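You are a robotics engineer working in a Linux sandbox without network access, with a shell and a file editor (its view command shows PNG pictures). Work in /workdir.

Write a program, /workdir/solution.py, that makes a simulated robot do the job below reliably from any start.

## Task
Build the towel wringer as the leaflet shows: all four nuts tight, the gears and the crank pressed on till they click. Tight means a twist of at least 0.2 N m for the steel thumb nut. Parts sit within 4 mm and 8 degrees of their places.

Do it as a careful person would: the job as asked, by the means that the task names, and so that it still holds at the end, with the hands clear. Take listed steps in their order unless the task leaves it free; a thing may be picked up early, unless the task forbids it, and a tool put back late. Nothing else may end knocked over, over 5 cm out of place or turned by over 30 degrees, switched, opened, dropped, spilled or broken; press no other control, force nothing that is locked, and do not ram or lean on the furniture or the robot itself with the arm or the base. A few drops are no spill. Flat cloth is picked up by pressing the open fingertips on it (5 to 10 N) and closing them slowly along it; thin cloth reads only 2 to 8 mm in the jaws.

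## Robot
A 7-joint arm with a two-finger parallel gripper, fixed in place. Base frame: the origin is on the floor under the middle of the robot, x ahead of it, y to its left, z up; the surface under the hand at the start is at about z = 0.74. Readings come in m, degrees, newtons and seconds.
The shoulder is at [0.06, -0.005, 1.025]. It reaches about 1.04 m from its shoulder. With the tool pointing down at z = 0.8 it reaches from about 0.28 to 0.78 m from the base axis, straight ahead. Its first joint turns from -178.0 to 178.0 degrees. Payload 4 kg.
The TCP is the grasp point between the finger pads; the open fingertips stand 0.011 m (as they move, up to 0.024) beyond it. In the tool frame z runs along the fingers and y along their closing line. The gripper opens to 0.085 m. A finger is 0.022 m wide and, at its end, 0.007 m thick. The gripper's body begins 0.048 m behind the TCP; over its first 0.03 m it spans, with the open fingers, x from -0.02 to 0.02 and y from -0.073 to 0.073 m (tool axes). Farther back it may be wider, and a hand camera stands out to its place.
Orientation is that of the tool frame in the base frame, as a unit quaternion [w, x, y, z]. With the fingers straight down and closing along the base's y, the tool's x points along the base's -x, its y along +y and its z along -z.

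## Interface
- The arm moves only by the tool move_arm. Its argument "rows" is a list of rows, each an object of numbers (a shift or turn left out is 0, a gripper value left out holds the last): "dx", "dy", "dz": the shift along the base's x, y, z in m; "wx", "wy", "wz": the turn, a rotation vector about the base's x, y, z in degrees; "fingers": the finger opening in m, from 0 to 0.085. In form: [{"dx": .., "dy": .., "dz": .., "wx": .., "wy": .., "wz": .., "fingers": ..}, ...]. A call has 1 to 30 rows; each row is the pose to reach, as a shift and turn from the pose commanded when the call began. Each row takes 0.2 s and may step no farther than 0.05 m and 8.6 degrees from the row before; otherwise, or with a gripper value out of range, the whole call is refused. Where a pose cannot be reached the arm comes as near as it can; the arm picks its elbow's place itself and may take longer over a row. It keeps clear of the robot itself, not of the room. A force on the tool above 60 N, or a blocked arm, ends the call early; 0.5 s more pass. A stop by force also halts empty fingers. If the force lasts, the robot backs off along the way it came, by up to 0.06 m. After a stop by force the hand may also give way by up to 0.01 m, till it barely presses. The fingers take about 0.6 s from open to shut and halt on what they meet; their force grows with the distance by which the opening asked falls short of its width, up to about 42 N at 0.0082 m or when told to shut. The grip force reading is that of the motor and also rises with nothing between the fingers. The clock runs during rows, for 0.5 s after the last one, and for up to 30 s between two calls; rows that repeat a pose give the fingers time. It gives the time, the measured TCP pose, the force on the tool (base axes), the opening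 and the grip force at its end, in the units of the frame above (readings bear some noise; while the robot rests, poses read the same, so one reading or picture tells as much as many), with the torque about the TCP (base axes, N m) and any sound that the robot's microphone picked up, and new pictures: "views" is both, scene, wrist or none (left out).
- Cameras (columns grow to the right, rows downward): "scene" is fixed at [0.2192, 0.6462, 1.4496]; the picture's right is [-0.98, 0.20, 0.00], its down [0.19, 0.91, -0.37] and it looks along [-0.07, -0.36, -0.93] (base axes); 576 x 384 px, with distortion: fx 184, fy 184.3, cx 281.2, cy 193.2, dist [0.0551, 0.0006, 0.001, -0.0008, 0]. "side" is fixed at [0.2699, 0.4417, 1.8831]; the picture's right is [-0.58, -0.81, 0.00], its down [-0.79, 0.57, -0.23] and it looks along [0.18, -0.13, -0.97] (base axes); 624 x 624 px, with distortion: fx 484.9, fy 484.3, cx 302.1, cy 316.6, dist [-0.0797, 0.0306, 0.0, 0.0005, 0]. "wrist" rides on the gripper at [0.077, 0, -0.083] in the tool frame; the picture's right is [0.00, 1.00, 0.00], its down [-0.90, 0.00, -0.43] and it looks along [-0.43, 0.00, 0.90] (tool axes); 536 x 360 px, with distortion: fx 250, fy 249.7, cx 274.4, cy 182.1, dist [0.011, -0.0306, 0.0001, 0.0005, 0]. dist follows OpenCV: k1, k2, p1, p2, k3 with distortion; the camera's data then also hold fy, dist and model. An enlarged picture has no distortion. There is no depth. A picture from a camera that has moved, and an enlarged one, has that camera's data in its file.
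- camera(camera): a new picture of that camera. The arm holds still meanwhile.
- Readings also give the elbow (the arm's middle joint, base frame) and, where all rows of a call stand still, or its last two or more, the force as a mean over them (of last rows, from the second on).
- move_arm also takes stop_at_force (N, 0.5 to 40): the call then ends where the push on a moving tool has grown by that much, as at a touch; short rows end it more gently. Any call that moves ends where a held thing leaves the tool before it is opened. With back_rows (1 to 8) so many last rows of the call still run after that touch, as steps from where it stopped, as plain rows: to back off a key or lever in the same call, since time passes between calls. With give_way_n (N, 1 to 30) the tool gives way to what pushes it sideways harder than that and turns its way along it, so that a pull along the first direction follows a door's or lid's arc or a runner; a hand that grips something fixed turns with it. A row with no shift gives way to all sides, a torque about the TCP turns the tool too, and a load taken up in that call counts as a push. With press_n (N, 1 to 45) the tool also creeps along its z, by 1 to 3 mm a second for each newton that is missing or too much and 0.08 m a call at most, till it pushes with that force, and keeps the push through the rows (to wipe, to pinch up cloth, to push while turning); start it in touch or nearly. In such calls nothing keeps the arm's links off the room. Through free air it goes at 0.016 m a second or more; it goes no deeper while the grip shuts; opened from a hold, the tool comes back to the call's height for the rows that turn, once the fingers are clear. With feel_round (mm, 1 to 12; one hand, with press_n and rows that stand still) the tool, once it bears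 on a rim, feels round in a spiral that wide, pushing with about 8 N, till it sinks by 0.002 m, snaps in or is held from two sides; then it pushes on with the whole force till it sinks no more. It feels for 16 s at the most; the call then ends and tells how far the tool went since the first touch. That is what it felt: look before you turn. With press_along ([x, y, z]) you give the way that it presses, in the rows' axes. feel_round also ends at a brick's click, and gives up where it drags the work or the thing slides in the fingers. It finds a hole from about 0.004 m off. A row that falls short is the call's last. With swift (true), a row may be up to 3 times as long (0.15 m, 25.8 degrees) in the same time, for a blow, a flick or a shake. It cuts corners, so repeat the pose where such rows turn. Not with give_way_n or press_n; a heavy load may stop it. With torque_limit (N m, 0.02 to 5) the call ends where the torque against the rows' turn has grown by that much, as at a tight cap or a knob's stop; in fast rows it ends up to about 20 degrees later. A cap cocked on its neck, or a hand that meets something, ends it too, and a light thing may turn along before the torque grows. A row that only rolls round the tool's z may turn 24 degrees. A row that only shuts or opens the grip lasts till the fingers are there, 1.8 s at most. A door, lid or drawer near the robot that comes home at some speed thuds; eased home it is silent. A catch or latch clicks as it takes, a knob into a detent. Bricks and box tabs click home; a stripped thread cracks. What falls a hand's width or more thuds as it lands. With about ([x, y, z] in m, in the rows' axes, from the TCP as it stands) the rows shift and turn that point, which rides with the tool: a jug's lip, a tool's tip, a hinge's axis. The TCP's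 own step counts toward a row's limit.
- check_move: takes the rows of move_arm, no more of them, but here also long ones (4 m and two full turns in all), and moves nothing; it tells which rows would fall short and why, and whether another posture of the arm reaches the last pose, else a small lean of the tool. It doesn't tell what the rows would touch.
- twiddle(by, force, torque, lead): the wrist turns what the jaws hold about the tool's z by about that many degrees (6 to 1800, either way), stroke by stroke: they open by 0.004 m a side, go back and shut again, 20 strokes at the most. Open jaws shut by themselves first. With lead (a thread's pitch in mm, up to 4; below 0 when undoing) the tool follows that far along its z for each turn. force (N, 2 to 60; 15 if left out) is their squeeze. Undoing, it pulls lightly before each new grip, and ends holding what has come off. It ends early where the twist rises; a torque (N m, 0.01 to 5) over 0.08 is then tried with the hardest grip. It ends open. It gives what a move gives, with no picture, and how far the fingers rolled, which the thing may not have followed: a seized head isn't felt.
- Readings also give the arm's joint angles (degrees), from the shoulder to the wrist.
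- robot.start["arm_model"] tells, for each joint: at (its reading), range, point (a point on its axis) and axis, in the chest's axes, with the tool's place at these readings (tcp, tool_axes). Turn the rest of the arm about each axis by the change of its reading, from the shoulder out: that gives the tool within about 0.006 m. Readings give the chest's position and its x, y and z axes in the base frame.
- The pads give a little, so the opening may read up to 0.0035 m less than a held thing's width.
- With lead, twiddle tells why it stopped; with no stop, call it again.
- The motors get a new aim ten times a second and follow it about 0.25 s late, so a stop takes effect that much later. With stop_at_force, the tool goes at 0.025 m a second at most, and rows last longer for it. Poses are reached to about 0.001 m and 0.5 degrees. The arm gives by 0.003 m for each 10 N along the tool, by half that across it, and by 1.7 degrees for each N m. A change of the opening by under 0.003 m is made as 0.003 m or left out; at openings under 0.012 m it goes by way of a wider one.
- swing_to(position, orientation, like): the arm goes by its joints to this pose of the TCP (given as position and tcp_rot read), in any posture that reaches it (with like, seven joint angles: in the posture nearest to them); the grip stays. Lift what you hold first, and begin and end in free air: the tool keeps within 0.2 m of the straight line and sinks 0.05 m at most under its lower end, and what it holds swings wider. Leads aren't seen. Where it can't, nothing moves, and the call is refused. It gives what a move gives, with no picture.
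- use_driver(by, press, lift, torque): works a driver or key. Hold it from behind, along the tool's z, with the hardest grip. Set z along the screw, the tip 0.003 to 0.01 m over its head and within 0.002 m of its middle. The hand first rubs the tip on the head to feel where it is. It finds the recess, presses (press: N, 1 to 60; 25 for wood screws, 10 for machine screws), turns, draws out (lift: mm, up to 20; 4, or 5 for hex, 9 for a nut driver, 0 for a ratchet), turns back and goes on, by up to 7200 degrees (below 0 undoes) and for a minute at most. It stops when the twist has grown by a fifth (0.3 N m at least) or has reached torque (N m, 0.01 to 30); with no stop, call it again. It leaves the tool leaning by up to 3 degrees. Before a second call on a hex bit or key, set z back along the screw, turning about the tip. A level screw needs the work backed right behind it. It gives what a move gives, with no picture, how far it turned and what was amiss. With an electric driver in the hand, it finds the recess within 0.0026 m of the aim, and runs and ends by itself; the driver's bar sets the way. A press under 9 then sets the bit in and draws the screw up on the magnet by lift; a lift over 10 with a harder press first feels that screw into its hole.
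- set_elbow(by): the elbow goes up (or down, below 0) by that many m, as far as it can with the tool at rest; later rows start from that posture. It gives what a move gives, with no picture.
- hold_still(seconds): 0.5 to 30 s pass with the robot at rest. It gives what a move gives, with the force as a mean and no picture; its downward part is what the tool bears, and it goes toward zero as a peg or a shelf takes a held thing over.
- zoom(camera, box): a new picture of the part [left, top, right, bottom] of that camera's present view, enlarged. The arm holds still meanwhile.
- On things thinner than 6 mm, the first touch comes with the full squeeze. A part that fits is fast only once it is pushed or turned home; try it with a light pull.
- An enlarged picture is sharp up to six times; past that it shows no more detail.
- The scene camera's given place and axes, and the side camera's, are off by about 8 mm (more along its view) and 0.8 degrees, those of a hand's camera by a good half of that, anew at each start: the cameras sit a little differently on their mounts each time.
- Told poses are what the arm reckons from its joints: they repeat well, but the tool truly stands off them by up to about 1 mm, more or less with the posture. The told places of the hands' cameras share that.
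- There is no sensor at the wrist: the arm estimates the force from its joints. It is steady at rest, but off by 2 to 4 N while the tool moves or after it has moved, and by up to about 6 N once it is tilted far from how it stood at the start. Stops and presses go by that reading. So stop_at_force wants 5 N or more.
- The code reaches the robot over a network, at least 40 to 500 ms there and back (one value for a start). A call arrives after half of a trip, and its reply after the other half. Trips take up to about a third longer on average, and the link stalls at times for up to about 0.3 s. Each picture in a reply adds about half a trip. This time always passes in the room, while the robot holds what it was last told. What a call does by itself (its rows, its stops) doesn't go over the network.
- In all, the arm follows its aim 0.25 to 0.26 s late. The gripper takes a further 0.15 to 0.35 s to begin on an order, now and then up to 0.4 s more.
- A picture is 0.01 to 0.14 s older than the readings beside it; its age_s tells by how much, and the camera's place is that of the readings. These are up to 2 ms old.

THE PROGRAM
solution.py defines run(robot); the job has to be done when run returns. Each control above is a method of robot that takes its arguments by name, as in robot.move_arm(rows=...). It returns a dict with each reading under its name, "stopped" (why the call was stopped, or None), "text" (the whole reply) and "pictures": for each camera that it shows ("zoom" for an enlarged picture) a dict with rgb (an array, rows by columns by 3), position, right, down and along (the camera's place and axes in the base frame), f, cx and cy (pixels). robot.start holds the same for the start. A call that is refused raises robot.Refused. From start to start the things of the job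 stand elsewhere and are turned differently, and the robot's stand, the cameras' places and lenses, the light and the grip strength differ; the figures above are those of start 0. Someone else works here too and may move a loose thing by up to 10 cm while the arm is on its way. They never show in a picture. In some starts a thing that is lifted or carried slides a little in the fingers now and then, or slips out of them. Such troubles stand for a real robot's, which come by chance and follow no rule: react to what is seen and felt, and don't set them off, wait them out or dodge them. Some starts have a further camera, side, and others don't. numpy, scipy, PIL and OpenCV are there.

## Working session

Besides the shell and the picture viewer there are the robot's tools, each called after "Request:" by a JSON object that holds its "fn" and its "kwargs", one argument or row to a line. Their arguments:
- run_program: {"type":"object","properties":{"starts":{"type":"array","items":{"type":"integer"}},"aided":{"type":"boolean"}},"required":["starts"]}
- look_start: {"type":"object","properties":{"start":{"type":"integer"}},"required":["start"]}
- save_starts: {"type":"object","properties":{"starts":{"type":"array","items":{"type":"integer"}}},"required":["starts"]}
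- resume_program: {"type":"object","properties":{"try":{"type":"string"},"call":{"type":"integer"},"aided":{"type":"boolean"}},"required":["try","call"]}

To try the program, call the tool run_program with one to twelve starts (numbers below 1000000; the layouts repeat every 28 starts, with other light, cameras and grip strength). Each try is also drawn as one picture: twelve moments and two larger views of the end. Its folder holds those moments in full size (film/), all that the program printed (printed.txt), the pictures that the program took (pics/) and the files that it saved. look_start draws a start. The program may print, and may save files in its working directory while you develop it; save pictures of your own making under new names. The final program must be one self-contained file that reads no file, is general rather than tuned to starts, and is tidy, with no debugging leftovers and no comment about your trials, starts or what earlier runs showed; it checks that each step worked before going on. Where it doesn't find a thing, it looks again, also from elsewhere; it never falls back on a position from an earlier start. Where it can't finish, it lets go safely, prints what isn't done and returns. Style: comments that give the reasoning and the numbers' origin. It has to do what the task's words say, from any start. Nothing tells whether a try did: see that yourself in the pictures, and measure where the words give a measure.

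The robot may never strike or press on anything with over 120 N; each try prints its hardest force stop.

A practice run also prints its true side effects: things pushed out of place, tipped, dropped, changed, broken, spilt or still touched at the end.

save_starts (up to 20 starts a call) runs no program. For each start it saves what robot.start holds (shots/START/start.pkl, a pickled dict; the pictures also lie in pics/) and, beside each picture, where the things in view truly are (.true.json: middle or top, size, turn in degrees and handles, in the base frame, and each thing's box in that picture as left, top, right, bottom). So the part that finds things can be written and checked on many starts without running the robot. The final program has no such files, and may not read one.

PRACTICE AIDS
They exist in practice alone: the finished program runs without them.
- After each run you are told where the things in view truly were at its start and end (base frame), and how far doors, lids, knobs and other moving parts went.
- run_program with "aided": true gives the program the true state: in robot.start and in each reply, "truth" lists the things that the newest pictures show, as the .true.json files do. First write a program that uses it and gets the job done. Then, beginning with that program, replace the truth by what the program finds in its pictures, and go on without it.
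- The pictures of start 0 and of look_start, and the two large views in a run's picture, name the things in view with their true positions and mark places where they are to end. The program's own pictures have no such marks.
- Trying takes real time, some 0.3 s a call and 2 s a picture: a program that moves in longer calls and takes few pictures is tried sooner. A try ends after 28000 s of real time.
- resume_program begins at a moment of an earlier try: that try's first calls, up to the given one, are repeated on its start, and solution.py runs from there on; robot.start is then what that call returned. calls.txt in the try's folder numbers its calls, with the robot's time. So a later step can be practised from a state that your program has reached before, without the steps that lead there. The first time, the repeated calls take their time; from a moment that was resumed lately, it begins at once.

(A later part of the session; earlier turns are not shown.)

View /workdir/m.jpg

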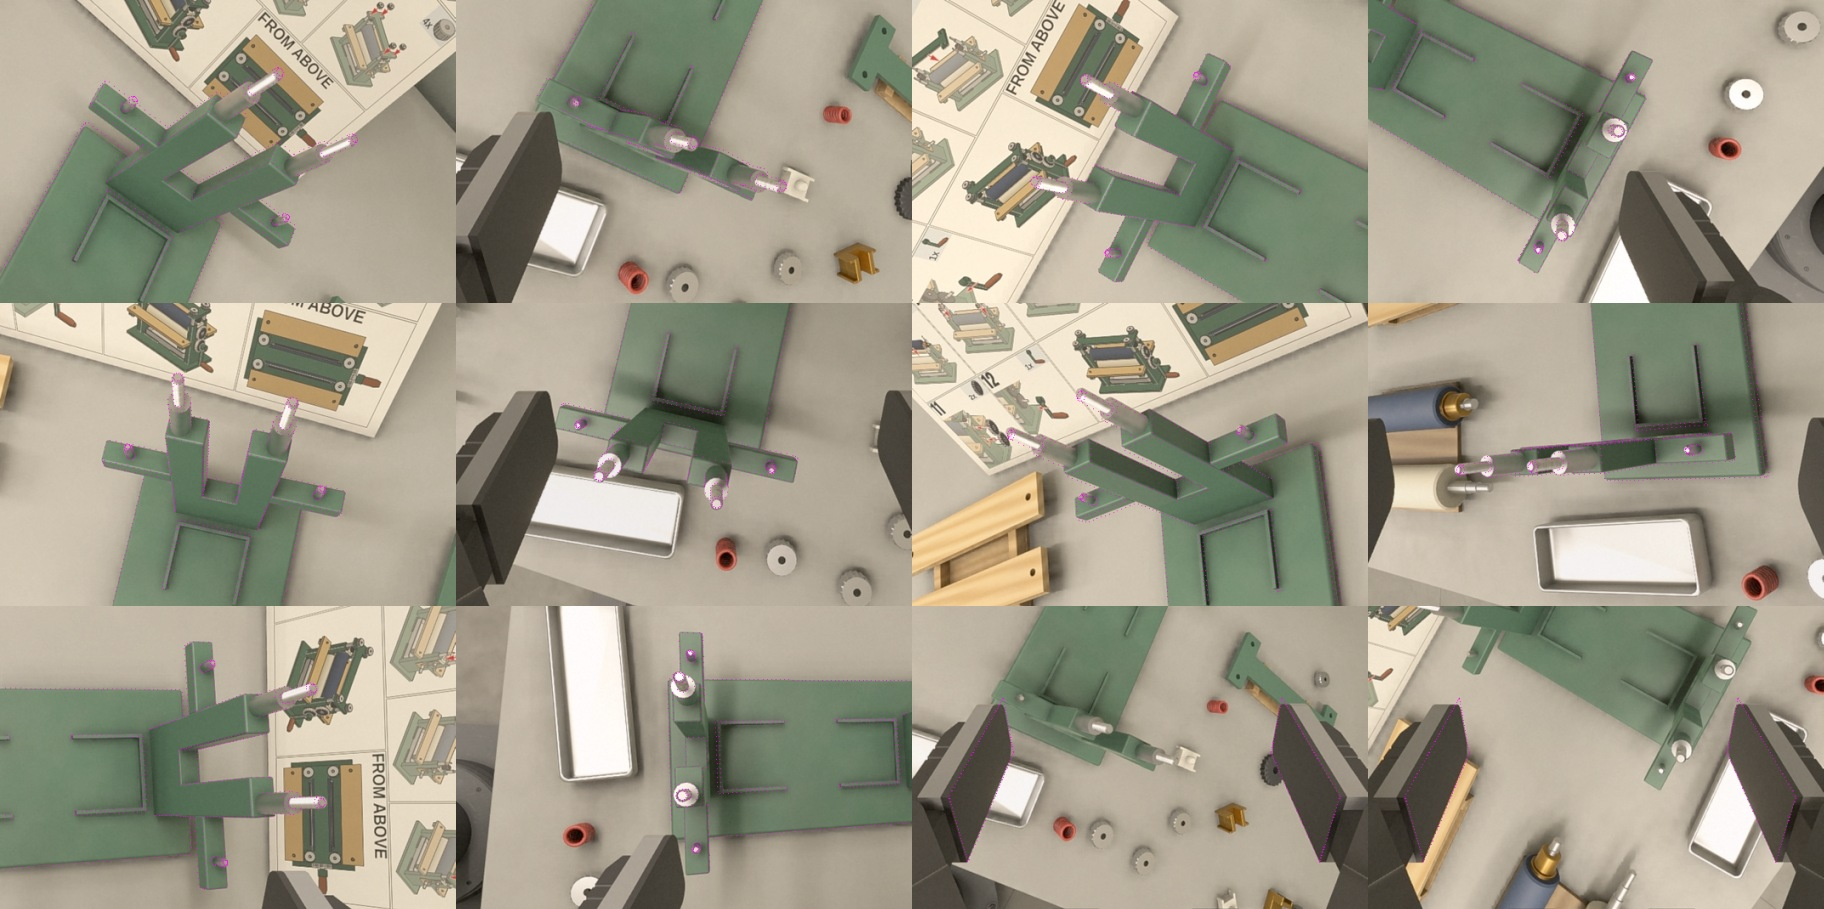

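```bash
cd /workdir && ls && wc -l src/*.py && cat src/a_geom.py src/b_view.py
```

```text
ba.py
base0.py
body.py
cal.py
dev.py
devhead.py
ed.py
fitframe.py
fitparts.py
holds.py
lay.py
lg.sh
log.txt
ls_truth.py
m.jpg
m1.jpg
m56_1.npy
m56_2.npy
mk.sh
mont.py
pics
pk.py
rbody.py
res.py
runs
shots
solution.py
src
start0
t.py
top0.jpg
top1.jpg
topv.py
  184 src/a_geom.py
  258 src/b_view.py
  230 src/c_parts.py
  169 src/d_arm.py
  104 src/e_scene.py
  245 src/f_grasp.py
  236 src/g_look.py
  145 src/h_work.py
  314 src/i_build.py
 1885 total
import copy
import itertools
from collections import namedtuple
from functools import cached_property, lru_cache
from operator import itemgetter

import cv2
import numpy as np
from scipy.spatial import ConvexHull
from scipy.spatial.transform import Rotation

# ---------------------------------------------------------------------------------------------
# Geometry. Lengths are in mm, angles in degrees, poses are 4 x 4 matrices.
# ---------------------------------------------------------------------------------------------

X, Y, Z = np.eye(3)
inv = np.linalg.inv
norm = np.linalg.norm
first = itemgetter(0)


def unit(v):
    return v / np.maximum(norm(v, axis=-1, keepdims=True), 1e-12)


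def shift(x=0.0, y=0.0, z=0.0):
    pose = np.eye(4)
    pose[:3, 3] = x, y, z
    return pose


def turn(rotvec, about=(0, 0, 0)):
    pose = np.eye(4)
    pose[:3, :3] = cv2.Rodrigues(np.radians(np.asarray(rotvec, float)))[0]
    pose[:3, 3] = about - pose[:3, :3] @ about
    return pose


def rotvec_of(pose):
    return Rotation.from_matrix(pose[:3, :3]).as_rotvec(degrees=True)


def apply(pose, points):
    return np.asarray(points, float) @ pose[:3, :3].T + pose[:3, 3]


def from_axes(x, y, z, origin):
    u, _, vt = np.linalg.svd(np.column_stack([x, y, z]))
    pose = shift(*origin)
    pose[:3, :3] = u @ vt
    return pose


def heading(v):
    return np.degrees(np.arctan2(v[1], v[0]))


def levelled(pose):
    """The pose that stands level at z = 0 under this one."""
    return shift(*pose[:2, 3]) @ turn(heading(pose[:, 0]) * Z)


def wrap(angle, period=360):
    return (angle + period / 2) % period - period / 2


def angle_between(a, b):
    return np.degrees(np.arccos(np.clip(unit(a) @ unit(b), -1, 1)))


def across(v):
    """Two unit vectors at right angles to v (or to each row of v) and to each other."""
    a = unit(np.cross(v, np.eye(3)[np.argmin(np.abs(v), axis=-1)]))
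    return a, np.cross(unit(v), a)


class Box:
    """A cuboid between the given x, y and z limits."""

    def __init__(self, xs, ys, zs):
        self.low, self.high = np.sort(np.array([xs, ys, zs], float)).T
        self.planes = np.column_stack([np.r_[np.eye(3), -np.eye(3)], np.r_[self.high, -self.low]])
        self.corners = np.array(list(itertools.product(*zip(self.low, self.high))))

    def edges(self, step):
        for a, b in itertools.combinations(self.corners, 2):
            if np.count_nonzero(a != b) == 1:
                yield line(a, b, step)

    def limbs(self, eye, step):
        return []


class Rod:
    """A cylinder or cut cone from point a to point b."""

    def __init__(self, a, b, radius, end_radius=None):
        self.a, self.b = np.array(a, float), np.array(b, float)
        self.ra, self.rb = radius, radius if end_radius is None else end_radius
        self.axis = unit(self.b - self.a)
        self.slope = (self.ra - self.rb) / norm(self.b - self.a)
        # For hiding and touching it counts as the inscribed twelve-sided prism.
        out = ring((0, 0, 0), self.axis, 1, np.inf)[0]
        sides = unit(out + self.slope * self.axis)
        reach = np.sum(sides * (self.a + out * self.ra * np.cos(np.pi / 12)), axis=1)
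        self.planes = np.r_[np.column_stack([sides, reach]),
                            [np.r_[self.axis, self.axis @ self.b]],
                            [np.r_[-self.axis, -self.axis @ self.a]]]
        self.corners = np.r_[self.a + out * self.ra, self.b + out * self.rb]

    def edges(self, step):
        return [ring(self.a, self.axis, self.ra, step), ring(self.b, self.axis, self.rb, step)]

    def limbs(self, eye, step):
        """The two lines along which the sight from eye grazes the mantle."""
        along = (eye - self.a) @ self.axis
        side = eye - self.a - along * self.axis
        cos = (self.ra - self.slope * along) / max(norm(side), 1e-6)
        if abs(cos) > 0.95:
            return []
        outs = [cos * unit(side) + sign * np.sqrt(1 - cos ** 2) * np.cross(self.axis, unit(side))
                for sign in (1, -1)]
        return [line(self.a + out * self.ra, self.b + out * self.rb, step) for out in outs]


def line(a, b, step):
    """Points about step apart on a straight edge, and its direction at each."""
    count = max(1, round(norm(b - a) / step))
    return a + np.outer((np.arange(count) + 0.5) / count, b - a), np.tile(unit(b - a), (count, 1))


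def ring(centre, axis, radius, step):
    """Points about step apart on a circle (twelve at least), and its direction at each."""
    u, v = across(np.asarray(axis, float))
    angles = np.linspace(0, 2 * np.pi, max(12, round(2 * np.pi * radius / step)), endpoint=False)
    out = np.outer(np.cos(angles), u) + np.outer(np.sin(angles), v)
    return centre + radius * out, np.cross(axis, out)


class Shape:
    """A rigid thing: a union of convex solids, and the rims (centre, axis, radius) of its holes."""

    def __init__(self, solids, rims=(), step=2.0):
        self.solids, self.step = solids, step
        self.corners = np.vstack([s.corners for s in solids])
        self.centre = (self.corners.min(0) + self.corners.max(0)) / 2
        self.half = self.corners.max(0) - self.centre
        self.radius = norm(self.corners - self.centre, axis=1).max()
        self.planes = np.vstack([s.planes for s in solids])
        self.first_plane = np.cumsum([0] + [len(s.planes) for s in solids[:-1]])
        points, tangents = map(np.vstack, zip(*[e for s in solids for e in s.edges(step)]))
        # Where half of a small circle round an edge is solid, it is only a seam in a flat face;
        # where all of it is, the edge is buried.
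        u, v = across(tangents)
        solid = sum(self.distance(points + 0.2 * (np.cos(a) * u + np.sin(a) * v)) < 0
                    for a in (np.arange(8) + 0.5) * np.pi / 4)
        real = (solid != 4) & (solid != 8)
        pieces = [(points[real], tangents[real])] + [ring(*rim, step / 2) for rim in rims]
        self.points, self.tangents = map(np.vstack, zip(*pieces))
        self.feelers = np.vstack([self.corners, points[real][::max(1, int(4 / step))]])

    def distance(self, points):
        """A lower bound on each point's distance from the shape; below 0 inside."""
        heights = points @ self.planes[:, :3].T - self.planes[:, 3]
        return np.maximum.reduceat(heights, self.first_plane, axis=1).min(axis=1)

    def hides(self, eye, points, grow=-0.1):
        """Which of the sight lines from eye to the points pass through the (grown) shape."""
        sights = unit(points - eye)
        if norm(np.cross(sights, self.centre - eye), axis=1).min() > self.radius + 2 * grow:
            return np.zeros(len(points), bool)
        room = self.planes[:, 3] + grow - self.planes[:, :3] @ eye
        rate = (points - eye) @ self.planes[:, :3].T
        cut = room / np.where(np.abs(rate) < 1e-9, 1e-9, rate)
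        enter = np.maximum.reduceat(np.where(rate <= -1e-9, cut, 0), self.first_plane, axis=1)
        leave = np.minimum.reduceat(np.where(rate > -1e-9, cut, 1), self.first_plane, axis=1)
        return (np.maximum(enter, 0) < np.minimum(leave, 1)).any(axis=1)

    def outline(self, eye):
        """The edge points and their directions that show from eye, all in the shape's axes."""
        limbs = [limb for s in self.solids for limb in s.limbs(eye, self.step)]
        points, tangents = map(np.vstack, zip((self.points, self.tangents), *limbs))
        shown = ~self.hides(eye, points)
        return points[shown], tangents[shown]


# ---------------------------------------------------------------------------------------------
# Pictures, and fitting shapes to their edges.
# ---------------------------------------------------------------------------------------------

# Each material's log(red / green) and log(blue / green), less those of the grey table, and the
# spread about that. Taken against the table, they hold in light of any colour.
HUES = {"green": (-0.35, -0.13, 0.09), "blue": (-0.14, 0.30, 0.09), "wood": (0.17, -0.32, 0.09),
        "brass": (0.32, -0.80, 0.25), "red": (0.75, -0.05, 0.17), "brown": (0.45, -0.30, 0.13),
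        "grey": (-0.01, 0.04, 0.13)}


class View:
    """A picture without distortion, and its camera.

    mount corrects the told place of the camera, in its own axes; white is the table's colour.
    """

    def __init__(self, picture, mount, white):
        self.rgb, self.white = np.ascontiguousarray(picture["rgb"], np.uint8), white
        self.size = np.array(self.rgb.shape[1::-1])
        self.told = from_axes(picture["right"], picture["down"], picture["along"],
                              1000 * np.asarray(picture["position"]))
        self.pose = self.told @ mount
        self.focal = np.array([picture["f"], picture.get("fy", picture["f"])])
        # The told centre counts from the corner of the first pixel, arrays from its middle.
        self.middle = np.array([picture["cx"], picture["cy"]]) - 0.5
        if np.any(picture.get("dist", 0)):
            lens = np.vstack([np.column_stack([np.diag(self.focal), self.middle]), Z])
            maps = cv2.initUndistortRectifyMap(lens, np.array(picture["dist"], float), None, lens,
                                               self.rgb.shape[1::-1], cv2.CV_32FC1)
            self.rgb = cv2.remap(self.rgb, *maps, cv2.INTER_CUBIC, borderMode=cv2.BORDER_REPLICATE)
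        self.hand = []          # (shape, pose) of the fingers and of what they hold
        self.blockers = []      # (shape, pose) of whatever else may hide things
        self.paints = {}

    @property
    def eye(self):
        return self.pose[:3, 3]

    @cached_property
    def halved(self):
        """This view at half the size, in which large things are found sooner."""
        (f, fy), (cx, cy) = self.focal / 2, (self.middle + 0.5) / 2
        picture = dict(zip(("right", "down", "along"), self.pose[:3].T), f=f, fy=fy, cx=cx, cy=cy,
                       rgb=cv2.resize(self.rgb, None, fx=0.5, fy=0.5, interpolation=cv2.INTER_AREA),
                       position=self.eye / 1000)
        return View(picture, np.eye(4), self.white)

    @cached_property
    def tones(self):
        """Brightness and two colour differences; the root evens out edges in light and shade."""
        mix = np.float32([[1 / 3, 1 / 3, 1 / 3], [0.8, -0.8, 0], [0.4, 0.4, -0.8]])
        return 22 * np.sqrt(cv2.GaussianBlur(self.rgb.astype(np.float32), (0, 0), 0.8) + 10) @ mix.T

    @cached_property
    def grain(self):
        """The edge strength that the camera's noise alone gives."""
        rows = self.tones[::12]
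        return 0.75 * np.median(norm(rows[:, 2:] - rows[:, :-2], axis=2))

    @cached_property
    def edge_maps(self):
        """For normals at 0, 22.5, ... degrees: how clear (0-1) an edge lies within a pixel."""
        down, right = np.gradient(self.tones, axis=(0, 1))
        slopes = [norm(np.float32(np.cos(a)) * right + np.float32(np.sin(a)) * down, axis=2)
                  for a in np.arange(8) * np.pi / 8]
        maps = []
        for k, slope in enumerate(slopes):
            crest = (slope / (cv2.dilate(slope, np.ones((3, 3))) + 1e-6)) ** 3
            strength = np.maximum(slope - 1.5 * slopes[k - 4] - self.grain, 0)
            maps.append(cv2.dilate(crest * strength / (strength + 1.5), np.ones((3, 3))))
        return np.stack(maps)

    def paint(self, name):
        """How much (0-1) each pixel looks like a material."""
        if name not in self.paints:
            rgb = np.log(cv2.GaussianBlur(self.rgb / self.white, (0, 0), 0.7) + 0.02)
            *hue, spread = HUES.get(name, HUES["grey"])
            seen = rgb[..., ::2] - rgb[..., 1:2]
            depth = np.clip(seen @ hue / np.dot(hue, hue), 0.7, 1.6)    # paler in glare
            like = np.exp(-0.5 * (norm(seen - depth[..., None] * hue, axis=2) / spread) ** 3)
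            if name == "print":
                like = np.clip(cv2.blur(self.edge_maps.max(0), (31, 31)) * 3 - 0.3, 0, 1)
            elif name not in HUES:
                # Colourless things differ from the table round them in brightness alone.
                span = self.focal[0] * (0.05 if name == "hole" else 0.6)
                small = cv2.resize(self.rgb, None, fx=min(1, 25 / span), fy=min(1, 25 / span),
                                   interpolation=cv2.INTER_AREA)
                around = cv2.resize(cv2.medianBlur(small, int(min(span, 25)) | 1), tuple(self.size))
                bright = np.mean(rgb - np.log(around / self.white + 0.02), axis=2)
                like = {"white": like * np.clip(bright / 0.15, 0, 1),
                        "black": np.sqrt(like) * np.clip(-bright / 0.25 - 1, 0, 1),
                        "hole": np.clip(-bright / 0.25 - 0.2, 0, 1)}[name]
            self.paints[name] = like.astype(np.float32)
        return self.paints[name]

    def project(self, points):
        local = (np.asarray(points, float) - self.eye) @ self.pose[:3, :3]
        return self.middle + self.focal * local[..., :2] / np.maximum(local[..., 2:], 1.0)

    def on_level(self, pixels, height):
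        xy = (np.reshape(pixels, (-1, 2)) - self.middle) / self.focal
        rays = np.column_stack([xy, np.ones(len(xy))]) @ self.pose[:3, :3].T
        return self.eye + rays * ((height - self.eye[2]) / np.minimum(rays[:, 2:], -1e-3))

    def scale(self, point):
        """Pixels per mm at a point."""
        return self.focal[0] / max((point - self.eye) @ self.pose[:3, 2], 50)

    def covers(self, pixels, margin=0):
        return np.all((pixels >= margin) & (pixels <= self.size - 1 - margin), axis=-1)

    def sees(self, points, margin=4):
        """Which points are in the picture and not behind a blocker."""
        seen = self.covers(self.project(points), margin)
        for shape, pose in self.hand + self.blockers:
            if seen.any():
                back = inv(pose)
                seen[seen] = ~shape.hides(apply(back, self.eye), apply(back, points[seen]), 1.0)
        return seen

    def silhouette(self, bodies):
        """A mask of the pixels that show any of the (shape, pose) bodies."""
        mask = np.zeros(self.rgb.shape[:2], np.uint8)
        for shape, pose in bodies:
            for solid in shape.solids:
                corners = self.project(apply(pose, solid.corners)).clip(-2e4, 2e4)
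                cv2.fillConvexPoly(mask, cv2.convexHull(corners.round().astype(np.int32)), 1)
        return cv2.dilate(mask, np.ones((3, 3))) > 0

    def trace(self, shape, pose):
        """The shape's edge points that show here: in the room, as pixels, and their normals."""
        points, tangents = shape.outline(apply(inv(pose), self.eye))
        points, tangents = apply(pose, points), tangents @ pose[:3, :3].T
        end_on = np.abs(np.sum(tangents * unit(points - self.eye), axis=1)) > 0.97
        points, tangents = points[~end_on], tangents[~end_on]
        pixels = self.project(points)
        return points, pixels, unit(self.project(points + tangents) - pixels)[:, ::-1] * (1, -1)

    def find_edges(self, pixels, normals, reach):
        """The offsets of the three best edges along each normal, and how clear each is (0-1)."""
        steps = np.arange(-reach - 2, reach + 3)[None, :, None]
        profile = 0
        for side in (-1.5, 0, 1.5):
            at = (pixels + side * normals[:, ::-1] * (1, -1))[:, None] + steps * normals[:, None]
            profile = profile + cv2.remap(self.tones, at.astype(np.float32), None,
                                          cv2.INTER_LINEAR, borderMode=cv2.BORDER_REPLICATE)
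        strength = norm(profile[:, 2:] - profile[:, :-2], axis=2) / 6
        left, mid, right = strength[:, :-2], strength[:, 1:-1], strength[:, 2:]
        peaks = np.where((mid >= left) & (mid > right), np.maximum(mid - self.grain, 0), 0)
        offsets = np.arange(-reach, reach + 1) + np.clip(
            0.5 * (right - left) / np.maximum(2 * mid - left - right, 1e-6), -0.5, 0.5)
        best = np.argsort(-peaks, axis=1)[:, :3]
        peaks = np.take_along_axis(peaks, best, 1)
        clear = peaks / (peaks + 1.5) * np.sqrt(peaks / np.maximum(peaks[:, :1], 1e-6))
        return np.take_along_axis(offsets, best, 1), clear


class Match:
    """The edges that a view shows within reach (mm) of a shape's outline."""

    def __init__(self, view, shape, pose, reach):
        points, pixels, normals = view.trace(shape, pose)
        seen = view.sees(points)
        self.view, self.points, self.shown = view, points[seen], seen.mean()
        if seen.any():
            self.slopes = np.column_stack([
                np.sum((view.project(self.points + 0.1 * axis) - pixels[seen]) * normals[seen], 1)
                for axis in (X, Y, Z)]) * 10
            self.reach = max(2.5, reach * view.scale(self.points.mean(0)))
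            self.offsets, self.clear = view.find_edges(pixels[seen], normals[seen],
                                                       int(np.ceil(self.reach)))

    def rates(self, basis):
        """How many pixels each point moves for a mm along, or a degree about, the basis' axes."""
        slopes = self.slopes @ basis[:3, :3]
        return np.hstack([slopes, np.radians(np.cross(apply(inv(basis), self.points), slopes))])

    def pull(self, moved, width):
        """Where the edges draw points that have moved so far, and with what weight.

        Edges beyond about width * reach count as other things'. Neighbouring points share their
        errors, so a whole outline is weighed like 40 points.
        """
        spread = width * self.reach
        near = self.clear * np.exp(-0.5 * ((self.offsets - moved[:, None]) / spread) ** 2) + 1e-9
        total = near.sum(1)
        weight = total / (total + 0.5) / spread ** 2 * 40 / (len(total) + 40)
        return (near * self.offsets).sum(1) / total, weight

    def support(self):
        """For each point, how clear (0-1) an edge lies on it."""
        return np.max(self.clear * np.exp(-0.5 * (self.offsets / (0.35 * self.reach)) ** 2), axis=1)


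def matches_of(views, shape, pose, reach):
    found = [Match(view, shape, pose, reach) for view in views]
    return [match for match in found if len(match.points)]


def settle(matches, rates, doubt, so_far):
    """The step of some unknowns that lays the outlines on the edges; doubt is their prior."""
    step = np.zeros(len(doubt))
    for width in (0.7, 0.5, 0.4, 0.3, 0.3, 0.25):
        normal, right = np.diag(1 / np.square(doubt)), -so_far / np.square(doubt)
        for match, rate in zip(matches, rates):
            goal, weight = match.pull(rate @ step, width)
            normal += rate.T @ (rate * weight[:, None])
            right += rate.T @ (goal * weight)
        step = np.linalg.solve(normal, right)
    return step


def motion(step):
    return shift(*step[:3]) @ turn(step[3:])


def fit(views, shape, pose, doubt, reaches, basis=None):
    """Refine a pose on the views' edges; also gives the share of its outline that they bear out.

    doubt tells by how much it may be off, along and about the axes of basis (by default the
    room's axes at its middle); reaches tells how far edges are sought in each round.
    """
    basis = shift(*apply(pose, shape.centre)) if basis is None else basis
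    local, moved = inv(basis) @ pose, np.zeros(6)
    for reach in reaches:
        matches = matches_of(views, shape, pose, reach)
        here = basis @ shift(*moved[:3])
        moved = moved + settle(matches, [m.rates(here) for m in matches], doubt, moved)
        pose = basis @ motion(moved) @ local
    support = [m.support() for m in matches_of(views, shape, pose, 1.2)]
    return pose, sum(s.sum() for s in support) / (sum(len(s) for s in support) + 10)


def calibrate(views, shape, pose, pads, pad_views):
    """The camera's mount, and the pose of a thing that stands level, from views all round it.

    Those fix the mount's turn well and its shift less well. The shift counts against the fingers,
    so (view, tool pose) pairs that show their pads are given the greater weight.
    """
    # The mount is said to be off by about 5 mm (more along the view) and 0.5 degrees.
    doubt = np.array([6, 6, 12, 0.6, 0.6, 0.6, 20, 20, 0.3, 0.01, 0.01, 5])
    start, moved = pose, np.zeros(12)
    for reach in (16, 12, 8, 6, 4, 3, 2, 1.5, 1, 1, 1):
        matches = matches_of(views, shape, pose, reach)
        rates = [np.hstack([-m.rates(m.view.pose), m.rates(start @ shift(*moved[6:9]))])
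                 for m in matches]
        for view, tool in pad_views if reach <= 4 else ():
            for match in 4 * matches_of([view], pads, tool, reach / 2):
                matches.append(match)
                rates.append(np.pad(-match.rates(view.pose), ((0, 0), (0, 6))))
        moved = moved + settle(matches, rates, doubt, moved)
        mount, pose = motion(moved[:6]), start @ motion(moved[6:])
        for view in views + [view for view, _ in pad_views]:
            view.pose = view.told @ mount
    return mount, pose
```

```bash
cd /workdir && cat src/c_parts.py src/d_arm.py
```

```text
# ---------------------------------------------------------------------------------------------
# The kit. Sizes were measured by fitting these shapes to enlarged pictures from several sides.
# ---------------------------------------------------------------------------------------------

SIDES = (1, -1)
CORNERS = tuple(itertools.product(SIDES, SIDES))


def slab(half_x, half_y, bottom, top):
    return Box((-half_x, half_x), (-half_y, half_y), (bottom, top))


def mirrored(xs, ys, zs):
    """A box and those of its mirror images in x and y that differ from it."""
    spans = {(tuple(sorted(s * np.array(xs))), tuple(sorted(t * np.array(ys)))) for s, t in CORNERS}
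    return [Box(x, y, zs) for x, y in sorted(spans)]


def lathe(*profile, at=(0, 0)):
    """A turned piece with the given (z, radius) profile."""
    return [Rod((*at, a[0]), (*at, b[0]), a[1], b[1])
            for a, b in zip(profile, profile[1:]) if a[0] != b[0]]


def holes(places, radius, *heights):
    return [((*place, z), Z, radius) for place in places for z in heights]


class Kind:
    """What is known of one kind of thing.

    body maps materials to the solids by which it is sought; the first one leads the search.
    details are further solids. period is the turn about its z that leaves it unchanged (0 if it
    is round). It is laid out turned by laid, with its lowest point raised over the table; tipped
    lists the other turns in which it can come to rest.
    """

    def __init__(self, name, count, body, details=(), rims=(), period=180, step=1.5,
                 laid=(0 * Z,), raised=0, tipped=(), skin=None):
        self.name, self.count, self.period = name, count, period
        solids = [solid for group in body.values() for solid in group]
        self.shape = Shape(solids + list(details), rims, step)
        self.rough = Shape(solids, rims, self.shape.radius / 7)
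        self.skin = skin or {name: self.inside(group) for name, group in body.items()}
        self.anchor = np.mean(next(iter(self.skin.values())), axis=0)
        self.laid = [self.resting(turn(rotvec), raised) for rotvec in laid]
        self.rests = [self.resting(turn(rotvec), 0) for rotvec in (*laid, *tipped)]

    @staticmethod
    def inside(solids):
        shape = Shape(solids, step=100)
        points = np.random.default_rng(0).uniform(shape.corners.min(0), shape.corners.max(0),
                                                  (1500, 3))
        return points[shape.distance(points) < -0.5][:30]

    def resting(self, pose, height):
        return shift(z=height - apply(pose, self.shape.corners)[:, 2].min()) @ pose


UPRIGHT_X, STUD_Y, PEG_Y = 100, 28, 66.1
STUDS = [(s * UPRIGHT_X, t * STUD_Y) for s, t in CORNERS]
PEGS = [(s * UPRIGHT_X, t * PEG_Y) for s, t in CORNERS]

FRAME = Kind(
    "frame", 1, step=4,
    body={"green": [slab(125, 70, 0, 11), *mirrored((92.2, 107.8), (-35.6, 35.6), (1, 64.3)),
                    *mirrored((92.2, 107.8), (12.8, 35.6), (64.3, 152.5)),
                    *mirrored((92.2, 107.8), (35.6, 84.7), (84, 94.3))]},
    details=[*mirrored((82.8, 85.6), (-32, 32), (1, 14.3)),
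             *mirrored((24.6, 82.8), (29.2, 32), (1, 14.3)),
             *[rod for at in STUDS for rod in
               lathe((152.5, 6), (180, 6), (180, 2.9), (200.5, 2.9), (202, 2), at=at)],
             *[rod for at in PEGS for rod in lathe((94.3, 2.8), (106, 2.8), (108, 1.6), at=at)]])
PAN = Kind(
    "drip pan", 1, step=2, tipped=(180 * X, 90 * X),
    body={"grey": [slab(76, 23, 0, 1.6), *mirrored((-76, 76), (25, 27), (1.6, 21)),
                   *mirrored((78, 80), (-23, 23), (1.6, 21))]})
BLOCK = Kind(
    "bearing block", 2, step=1, tipped=(90 * X, 90 * Y, 180 * X),
    body={"brass": [slab(11.35, 11.85, 0, 11.7), *mirrored((-11.35, 11.35), (6.7, 11.85), (11.7, 26)),
                    *mirrored((8.7, 11.35), (11.85, 16.9), (0, 26))]})
LOWER_ROLLER = Kind(
    "lower roller", 1, period=0, step=2, laid=(90 * Y,), raised=5.6,
    body={"white": lathe((-86, 22), (86, 22))},
    details=[*lathe((-113.5, 5.9), (-88, 5.9), (-88, 20), (-86, 22)),
             *lathe((86, 22), (88, 20), (88, 5.9), (113.5, 5.9), (113.5, 5), (127.5, 5),
                    (127.5, 4), (142.5, 4), (143.5, 3))])
UPPER_ROLLER = Kind(
    "upper roller", 1, period=0, step=2, laid=(90 * Y,), raised=5.6,
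    body={"blue": lathe((-86, 22), (86, 22))},
    details=[*[rod for s in SIDES for rod in lathe(*[(s * z, r) for z, r in (
                 (86, 22), (88, 20), (88, 15), (90.3, 15), (90.3, 11.7), (109, 11.7), (109, 5.9),
                 (113.5, 5.9))])],
             *lathe((113.5, 5), (123.5, 5), (124.5, 4))])
BOARD = Kind(
    "feed board", 2, step=2, raised=18, body={"wood": [slab(113, 22, 0, 8)]},
    rims=holes([(s * UPRIGHT_X, 0) for s in SIDES], 3.8, 0, 8))
SADDLE = Kind(
    "pressure saddle", 2, step=1, tipped=(90 * X, 90 * Y, 143 * X, 128 * Y, 180 * X),
    body={"white": [slab(11.4, 11.9, 4.7, 13.8), *mirrored((8.7, 11.4), (11.9, 16.9), (4.7, 13.8)),
                    *lathe((13.8, 4.9), (22, 4.9))]},
    details=[*mirrored((-8.6, 8.6), (8, 11.8), (0, 4.7)), *lathe((22, 4.9), (24, 3.5))])
SPRING = Kind(
    "spring", 2, period=0, step=1, raised=1, tipped=(90 * Y,),
    body={"red": lathe((1, 8.7), (25, 8.7))}, rims=holes([(0, 0)], 5.4, 1, 25))
BRIDGE = Kind(
    "bridge", 1, step=2, raised=18, rims=holes(STUDS, 3.9, 0, 8),
    body={"green": [slab(86.3, 16, 0, 8), *mirrored((86.3, 114), (-39.9, 39.9), (0, 8))]})
NUT = Kind(
    "thumb nut", 4, period=0, step=1, tipped=(90 * Y,),
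    body={"grey": lathe((0, 12.5), (15, 12.35))}, rims=holes([(0, 0)], 3.3, 0, 15),
    skin={"hole": np.array([14 * Z]), "grey": ring(14 * Z, Z, 8, np.inf)[0]})
GEAR = Kind(
    "gear", 2, period=0, body={"black": lathe((0, 22.8), (10, 22.8))},
    rims=holes([(0, 0)], 5.3, 0, 10))
CRANK = Kind(
    "crank", 1, period=360, laid=(90 * X, -90 * X, 0 * X), rims=holes([(0, 0)], 4.1, 0, 16),
    body={"brown": lathe((13, 9), (45, 9.4), at=(61, 0)),
          "green": [*lathe((0, 11), (16, 11)), Box((8, 61), (-7, 7), (0, 7))]},
    details=[*lathe((0, 7), (7, 7), (7, 6), (13, 9), at=(61, 0)),
             *lathe((45, 9.4), (56, 5.9), at=(61, 0))])

# The rollers look alike end for end but for these shaft ends, which take the gears.
SHAFT_ENDS = {LOWER_ROLLER: Shape(lathe((128, 4), (143, 4)), step=1),
              UPPER_ROLLER: Shape(lathe((120, 5), (124, 5)), step=1)}

# An A3 sheet that leans back by 30 degrees, ruled into three rows.
LEAFLET = Kind(
    "leaflet", 1, period=360, step=10, laid=(60 * X,),
    body={"print": [Box((-210, 210), (0, 297), (-1.5, 0)), Box((-203, 203), (8, 94), (0, 0.2)),
                    Box((-203, 203), (181, 267), (0, 0.2))]},
    skin={"print": np.array([(x, y, 0) for x in range(-175, 176, 25) for y in (25, 70)])})

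# What stays on the table, in the axes of the thing that it bears.
FIXTURES = {
    LEAFLET: Shape([Box((-210, 210), (0, 297), (-120, -2))], step=10),
    BRIDGE: Shape([slab(60, 24, -18, -14), *mirrored((47, 60), (-24, 24), (-14, 0))], step=4),
    BOARD: Shape([slab(70, 24, -18, -14), *mirrored((57, 70), (-38, 38), (-14, 0))], step=4),
    **dict.fromkeys(SHAFT_ENDS, Shape([Box((14, 28), (-40, 40), (-68, 68))], step=4))}

# The large ones come first, as each find hides its pixels from the later searches.
KINDS = (FRAME, LEAFLET, BRIDGE, UPPER_ROLLER, LOWER_ROLLER, BOARD, CRANK, GEAR, BLOCK, SPRING,
         PAN, SADDLE, NUT)

ON_TABLE = (5, 5, 0.01, 0.01, 0.01, 8)     # doubt about the pose of a thing that lies there


def scan(view, kind, rest):
    """Likely poses, with their scores, of a kind that lies as rest does."""
    blockers = view.hand + view.blockers
    view = view.halved if kind.shape.radius > 100 else view
    free = ~view.silhouette(blockers)
    anchor = apply(rest, kind.anchor)
    scale = view.scale(view.on_level(view.middle, anchor[2])[0])
    material, points = next(iter(kind.skin.items()))
    girth = max(0.3, 0.3 * scale * np.median(np.std(points, axis=0)))
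    like = cv2.GaussianBlur(view.paint(material) * free, (0, 0), girth)
    edgy = cv2.GaussianBlur(view.edge_maps.max(0) * free, (0, 0), 0.4 * scale * kind.shape.radius)
    stride = 2 if len(points) > 1 else 1
    spots = view.on_level(
        stride * np.argwhere(((like > 0.45) & (edgy > 0.08))[::stride, ::stride])[:, ::-1],
        anchor[2])
    out = norm((spots - SHOULDER)[:, :2], axis=1)
    spots = spots[(out > 245) & (out < 1150)]      # past the robot's own stand, and not too far
    # What is hidden or outside the picture counts neither for nor much against a pose.
    layers = [np.where(free, layer, 0.2) for layer in view.edge_maps]
    layers += [np.where(free, view.paint(name), 0.3) for name in kind.skin]
    layers = np.pad(np.float32(layers), ((0, 0), (1, 1), (1, 1)), constant_values=0.25)
    period = kind.period if abs(rest[2, 2]) > 0.99 else 360 if kind.period else 180
    yaws = np.arange(0, max(period, 1), np.degrees(2.5 / (scale * kind.shape.radius)))
    found = []
    # Within a tile the outline is seen from much the same side.
    tiles = (spots[:, :2] // 150) @ (1, 100)
    for tile in (spots[tiles == key] for key in np.unique(tiles)):
        moves = np.float32((tile - tile.mean(0)) @ view.pose[:3, :3]).T[:, :, None]

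        def gather(points, layer):
            x, y, z = moves + np.float32((points - view.eye) @ view.pose[:3, :3]).T[:, None]
            column, row = (
                (along / z * np.float32(focal) + np.float32(middle + 1.5)).clip(0, int(size) + 1)
                .astype(np.int32) for along, focal, middle, size
                in zip((x, y), view.focal, view.middle, view.size))
            return layers.take((np.int32(layer) * layers.shape[1] + row) * layers.shape[2]
                               + column).mean(1)

        for yaw in yaws:
            pose = shift(*tile.mean(0)) @ turn(yaw * Z) @ shift(*-anchor) @ rest
            if kind is LEAFLET and abs(wrap(heading(pose[:, 1]) - heading(tile[0]))) > 50:
                continue        # it stands facing the reader
            points, _, normals = view.trace(kind.rough, pose)
            some = slice(None, None, len(points) // 70 + 1)
            score = gather(points[some], np.round(heading(normals[some].T) / 22.5) % 8)
            for layer, skin in enumerate(kind.skin.values(), 8):
                score *= gather(apply(pose, skin), layer) ** (1 / len(kind.skin))
            found += [(score[k], tile[k], yaw)
                      for k in np.argsort(-score)[:max(3, 200 // len(yaws))] if score[k] > 0.08]
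    peaks = []
    for score, spot, yaw in sorted(found, key=first, reverse=True):
        if all(norm(spot - other) > 15 or abs(wrap(yaw - turned, period or 1)) > 40
               for _, other, turned in peaks):
            peaks.append((score, spot, yaw))
            if len(peaks) == kind.count + 3:
                break
    return [(score, shift(*spot) @ turn(yaw * Z) @ shift(*-anchor) @ rest)
            for score, spot, yaw in peaks]


def likeness(views, kind, pose):
    """How well (0-1) the colours at a pose suit the kind."""
    shares = []
    for name, skin in kind.skin.items():
        values = []
        for view in views:
            points = apply(pose, skin)
            column, row = view.project(points[view.sees(points)]).round().astype(int).T
            values += list(view.paint(name)[row, column])
        shares.append(np.mean(values) if values else 0.3)
    return np.prod(shares) ** (1 / len(shares))


def candidates(views, kind, rests):
    """Poses of a kind that the views bear out together, the best first, with their scores."""
    found = []
    guesses = [guess for view in views for rest in rests for guess in scan(view, kind, rest)]
    for _, guess in sorted(guesses, key=first, reverse=True)[:6 + 6 * kind.count]:
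        pose, support = fit(views, kind.shape, guess, ON_TABLE, (6, 4, 2))
        found.append((support * likeness(views, kind, pose), pose))
    return sorted(found, key=first, reverse=True)


# ---------------------------------------------------------------------------------------------
# The arm and the hand.
# ---------------------------------------------------------------------------------------------

# The lengths follow from robot.start["arm_model"]; the limits are its ranges less a reserve.
SHOULDER = np.array([60.0, 0.0, 1025.0])
UPPER_ARM, FOREARM, WRIST_TO_TCP = 420.8, 314.3, 309.5
JOINT_LIMITS = np.array([93, 120, 170, 140, 167, 112, 167])     # the first: short of the mast
STRAIGHTEST_ELBOW = 12
STEEPEST_UPPER_ARM = 6      # upright, the first and third joints wander against each other

# The hand camera's nominal pose in the tool frame, for choosing where to look from.
CAMERA = from_axes(Y, (-0.903, 0, -0.429), (-0.429, 0, 0.903), (77, 0, -83))
FINGERS_DOWN = turn(180 * X)
WIDE_OPEN = 85


class Trouble(Exception):
    """A step did not work out; the message tells what was seen or felt."""


def fingertip(opening):
    """How far the fingertips stand beyond the TCP: they swing on links 57 mm long."""
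    return 24 - 57.15 * (0.9945 - np.sqrt(1 - ((opening / 2 - 6) / 57.15) ** 2))


@lru_cache(maxsize=None)
def finger_shape(opening):
    tip, half = fingertip(opening), opening / 2
    return Shape([*mirrored((-11, 11), (half, half + 7.5), (tip - 38, tip)),
                  *mirrored((-8, 8), (half + 7, half + 15), (tip - 38, tip - 6)),
                  *mirrored((-14, 14), (half + 1, half + 32), (tip - 64, tip - 36)),
                  *mirrored((-20, 20), (0.6 * half, 62 + 0.13 * opening), (-110, tip - 59)),
                  slab(20, 40, -110, -68)], step=5)


# The gripping faces of the open fingers, as the camera shows them.
PAD_FACES = Shape(mirrored((-11, 11), (42.85, 42.9), (-26.5, 10.9)), step=1)


# The gripper's base, the wrist, and the camera housings on it.
WRIST_SHAPE = Shape([*lathe((-90, 39), (-135, 39), (-135, 48), (-360, 48)),
                     Box((38, 100), (-13, 13), (-130, -80)), Box((38, 80), (-47, 47), (-176, -137)),
                     Box((-54, -38), (-17, 17), (-136, -99))], step=10)


def tool_pose(joints):
    pose = shift(*SHOULDER)
    for angle, axis, link in zip(joints, (Z, Y, -Z, Y, -Z, Y, -Z),
                                 (0, UPPER_ARM, 0, FOREARM, 0, WRIST_TO_TCP, 0)):
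        pose = pose @ turn(angle * axis) @ shift(z=link)
    return pose @ turn(180 * Z)


def posture(pose, bend=1):
    """Joint angles for a tool pose, elbow up and wrist bent to the side bend; None if none."""
    wrist = pose[:3, 3] - WRIST_TO_TCP * pose[:3, 2] - SHOULDER
    cos = (wrist @ wrist - UPPER_ARM ** 2 - FOREARM ** 2) / (2 * UPPER_ARM * FOREARM)
    if abs(cos) > np.cos(np.radians(STRAIGHTEST_ELBOW)):
        return None
    bearing, elbow = heading(wrist), np.degrees(np.arccos(cos))
    shoulder = (heading((wrist[2], norm(wrist[:2])))
                - heading((UPPER_ARM + FOREARM * cos, FOREARM * np.sqrt(1 - cos ** 2))))
    rest = (turn(bearing * Z) @ turn((shoulder + elbow) * Y))[:3, :3].T @ pose[:3, :3]
    joints = np.array([bearing, shoulder, 0, elbow, -heading(bend * rest[:, 2]),
                       bend * angle_between(rest[:, 2], Z), heading(bend * rest[2])])
    # Bent the other way, the wrist is kept near straight: getting farther takes a wide sweep.
    fits = np.all(np.abs(joints) <= JOINT_LIMITS) and shoulder > STEEPEST_UPPER_ARM and joints[5] > -45
    return joints if fits else None


def strain(joints):
    """How awkward a posture is: near a limit, with a stretched elbow or a straight wrist."""
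    return (np.sum((joints / JOINT_LIMITS) ** 8) + max(0, 1.6 - joints[3] / 25)
            + max(0, 3 - abs(joints[5]) / 8) + 3 * (joints[5] < 0))


def best_posture(pose):
    """The posture with the wrist bent the usual way, else the other one, else None."""
    usual = posture(pose)
    return posture(pose, -1) if usual is None else usual


def between(start, end, step, turn_step=8.0):
    """Poses evenly spaced on the straight way after start, up to end."""
    move, rotvec = end[:3, 3] - start[:3, 3], rotvec_of(end @ inv(start))
    count = max(1, int(np.ceil(max(norm(move) / step, norm(rotvec) / turn_step))))
    return [shift(*move * k / count) @ turn(rotvec * k / count, start[:3, 3]) @ start
            for k in range(1, count + 1)]


class Arm:
    """The robot's calls, in mm and poses.

    Rows count from the pose last commanded, which is not told, and round which the arm scatters
    by 0.3 mm. It is kept in aim: taken from the reading where the robot has set it itself, and
    then bettered by the mean of further readings.
    """

    def __init__(self, robot):
        self.robot, self.reply = robot, robot.start
        self.aim, self.readings = self.pose, 1
        self.heard = ""

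    @property
    def pose(self):
        pose = shift(*1000 * np.array(self.reply["position"]))
        pose[:3, :3] = Rotation.from_quat(np.roll(self.reply["tcp_rot"], -1)).as_matrix()
        return pose

    @property
    def joints(self):
        return np.array(self.reply["joint angles"])

    @property
    def opening(self):
        return 1000 * self.reply["width"]

    def call(self, name, **arguments):
        """Make a call that moves the arm; gives why it was stopped, or None."""
        try:
            self.reply = getattr(self.robot, name)(**arguments)
        except self.robot.Refused as refusal:
            raise Trouble(f"{name} was refused: {refusal}") from None
        self.aim, self.readings = self.pose, 1
        self.heard += str(self.reply.get("heard", ""))
        return self.reply["stopped"]

    def trim(self):
        """Count the last reading toward aim; the tool must stand free."""
        self.readings = min(self.readings + 1, 4)
        miss = np.r_[(self.pose - self.aim)[:3, 3], rotvec_of(self.pose @ inv(self.aim))]
        miss /= self.readings
        self.aim = shift(*miss[:3]) @ turn(miss[3:], self.aim[:3, 3]) @ self.aim

    def follow(self, poses, opening=None, **options):
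        for done in range(0, len(poses), 30):
            part, rows, readings = poses[done:done + 30], [], self.readings
            for pose in part:
                values = np.r_[(pose - self.aim)[:3, 3] / 1000, rotvec_of(pose @ inv(self.aim))]
                rows.append(dict(zip(("dx", "dy", "dz", "wx", "wy", "wz"), values.tolist())))
                if opening is not None:
                    rows[-1]["fingers"] = float(min(opening, WIDE_OPEN)) / 1000
            if self.call("move_arm", rows=rows, **options):
                break
            if set(options) <= {"stop_at_force", "torque_limit"}:
                self.aim, self.readings = part[-1], readings
        return self.reply["stopped"]

    def move(self, pose, step=30, turn_step=8.0, **options):
        """Go straight to a pose, step mm a row; the last row is doubled to let the arm settle."""
        return self.follow(between(self.aim, pose, step, turn_step) + [pose], **options)

    def grip(self, opening):
        self.follow([self.aim], opening)

    def swing(self, postures):
        """Go through postures that lie on a line in the joints."""
        poses = [tool_pose(joints) for joints in postures]
        quaternion = np.roll(Rotation.from_matrix(poses[-1][:3, :3]).as_quat(), 1)
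        try:
            return self.call("swing_to", position=(poses[-1][:3, 3] / 1000).tolist(),
                             orientation=quaternion.tolist(), like=postures[-1].tolist())
        except Trouble:
            # Rows take the tool the same way, but leave the elbow's place to the arm.
            return self.follow([pose for start, end in zip([self.aim] + poses, poses)
                                for pose in between(start, end, 30)] + poses[-1:])
```

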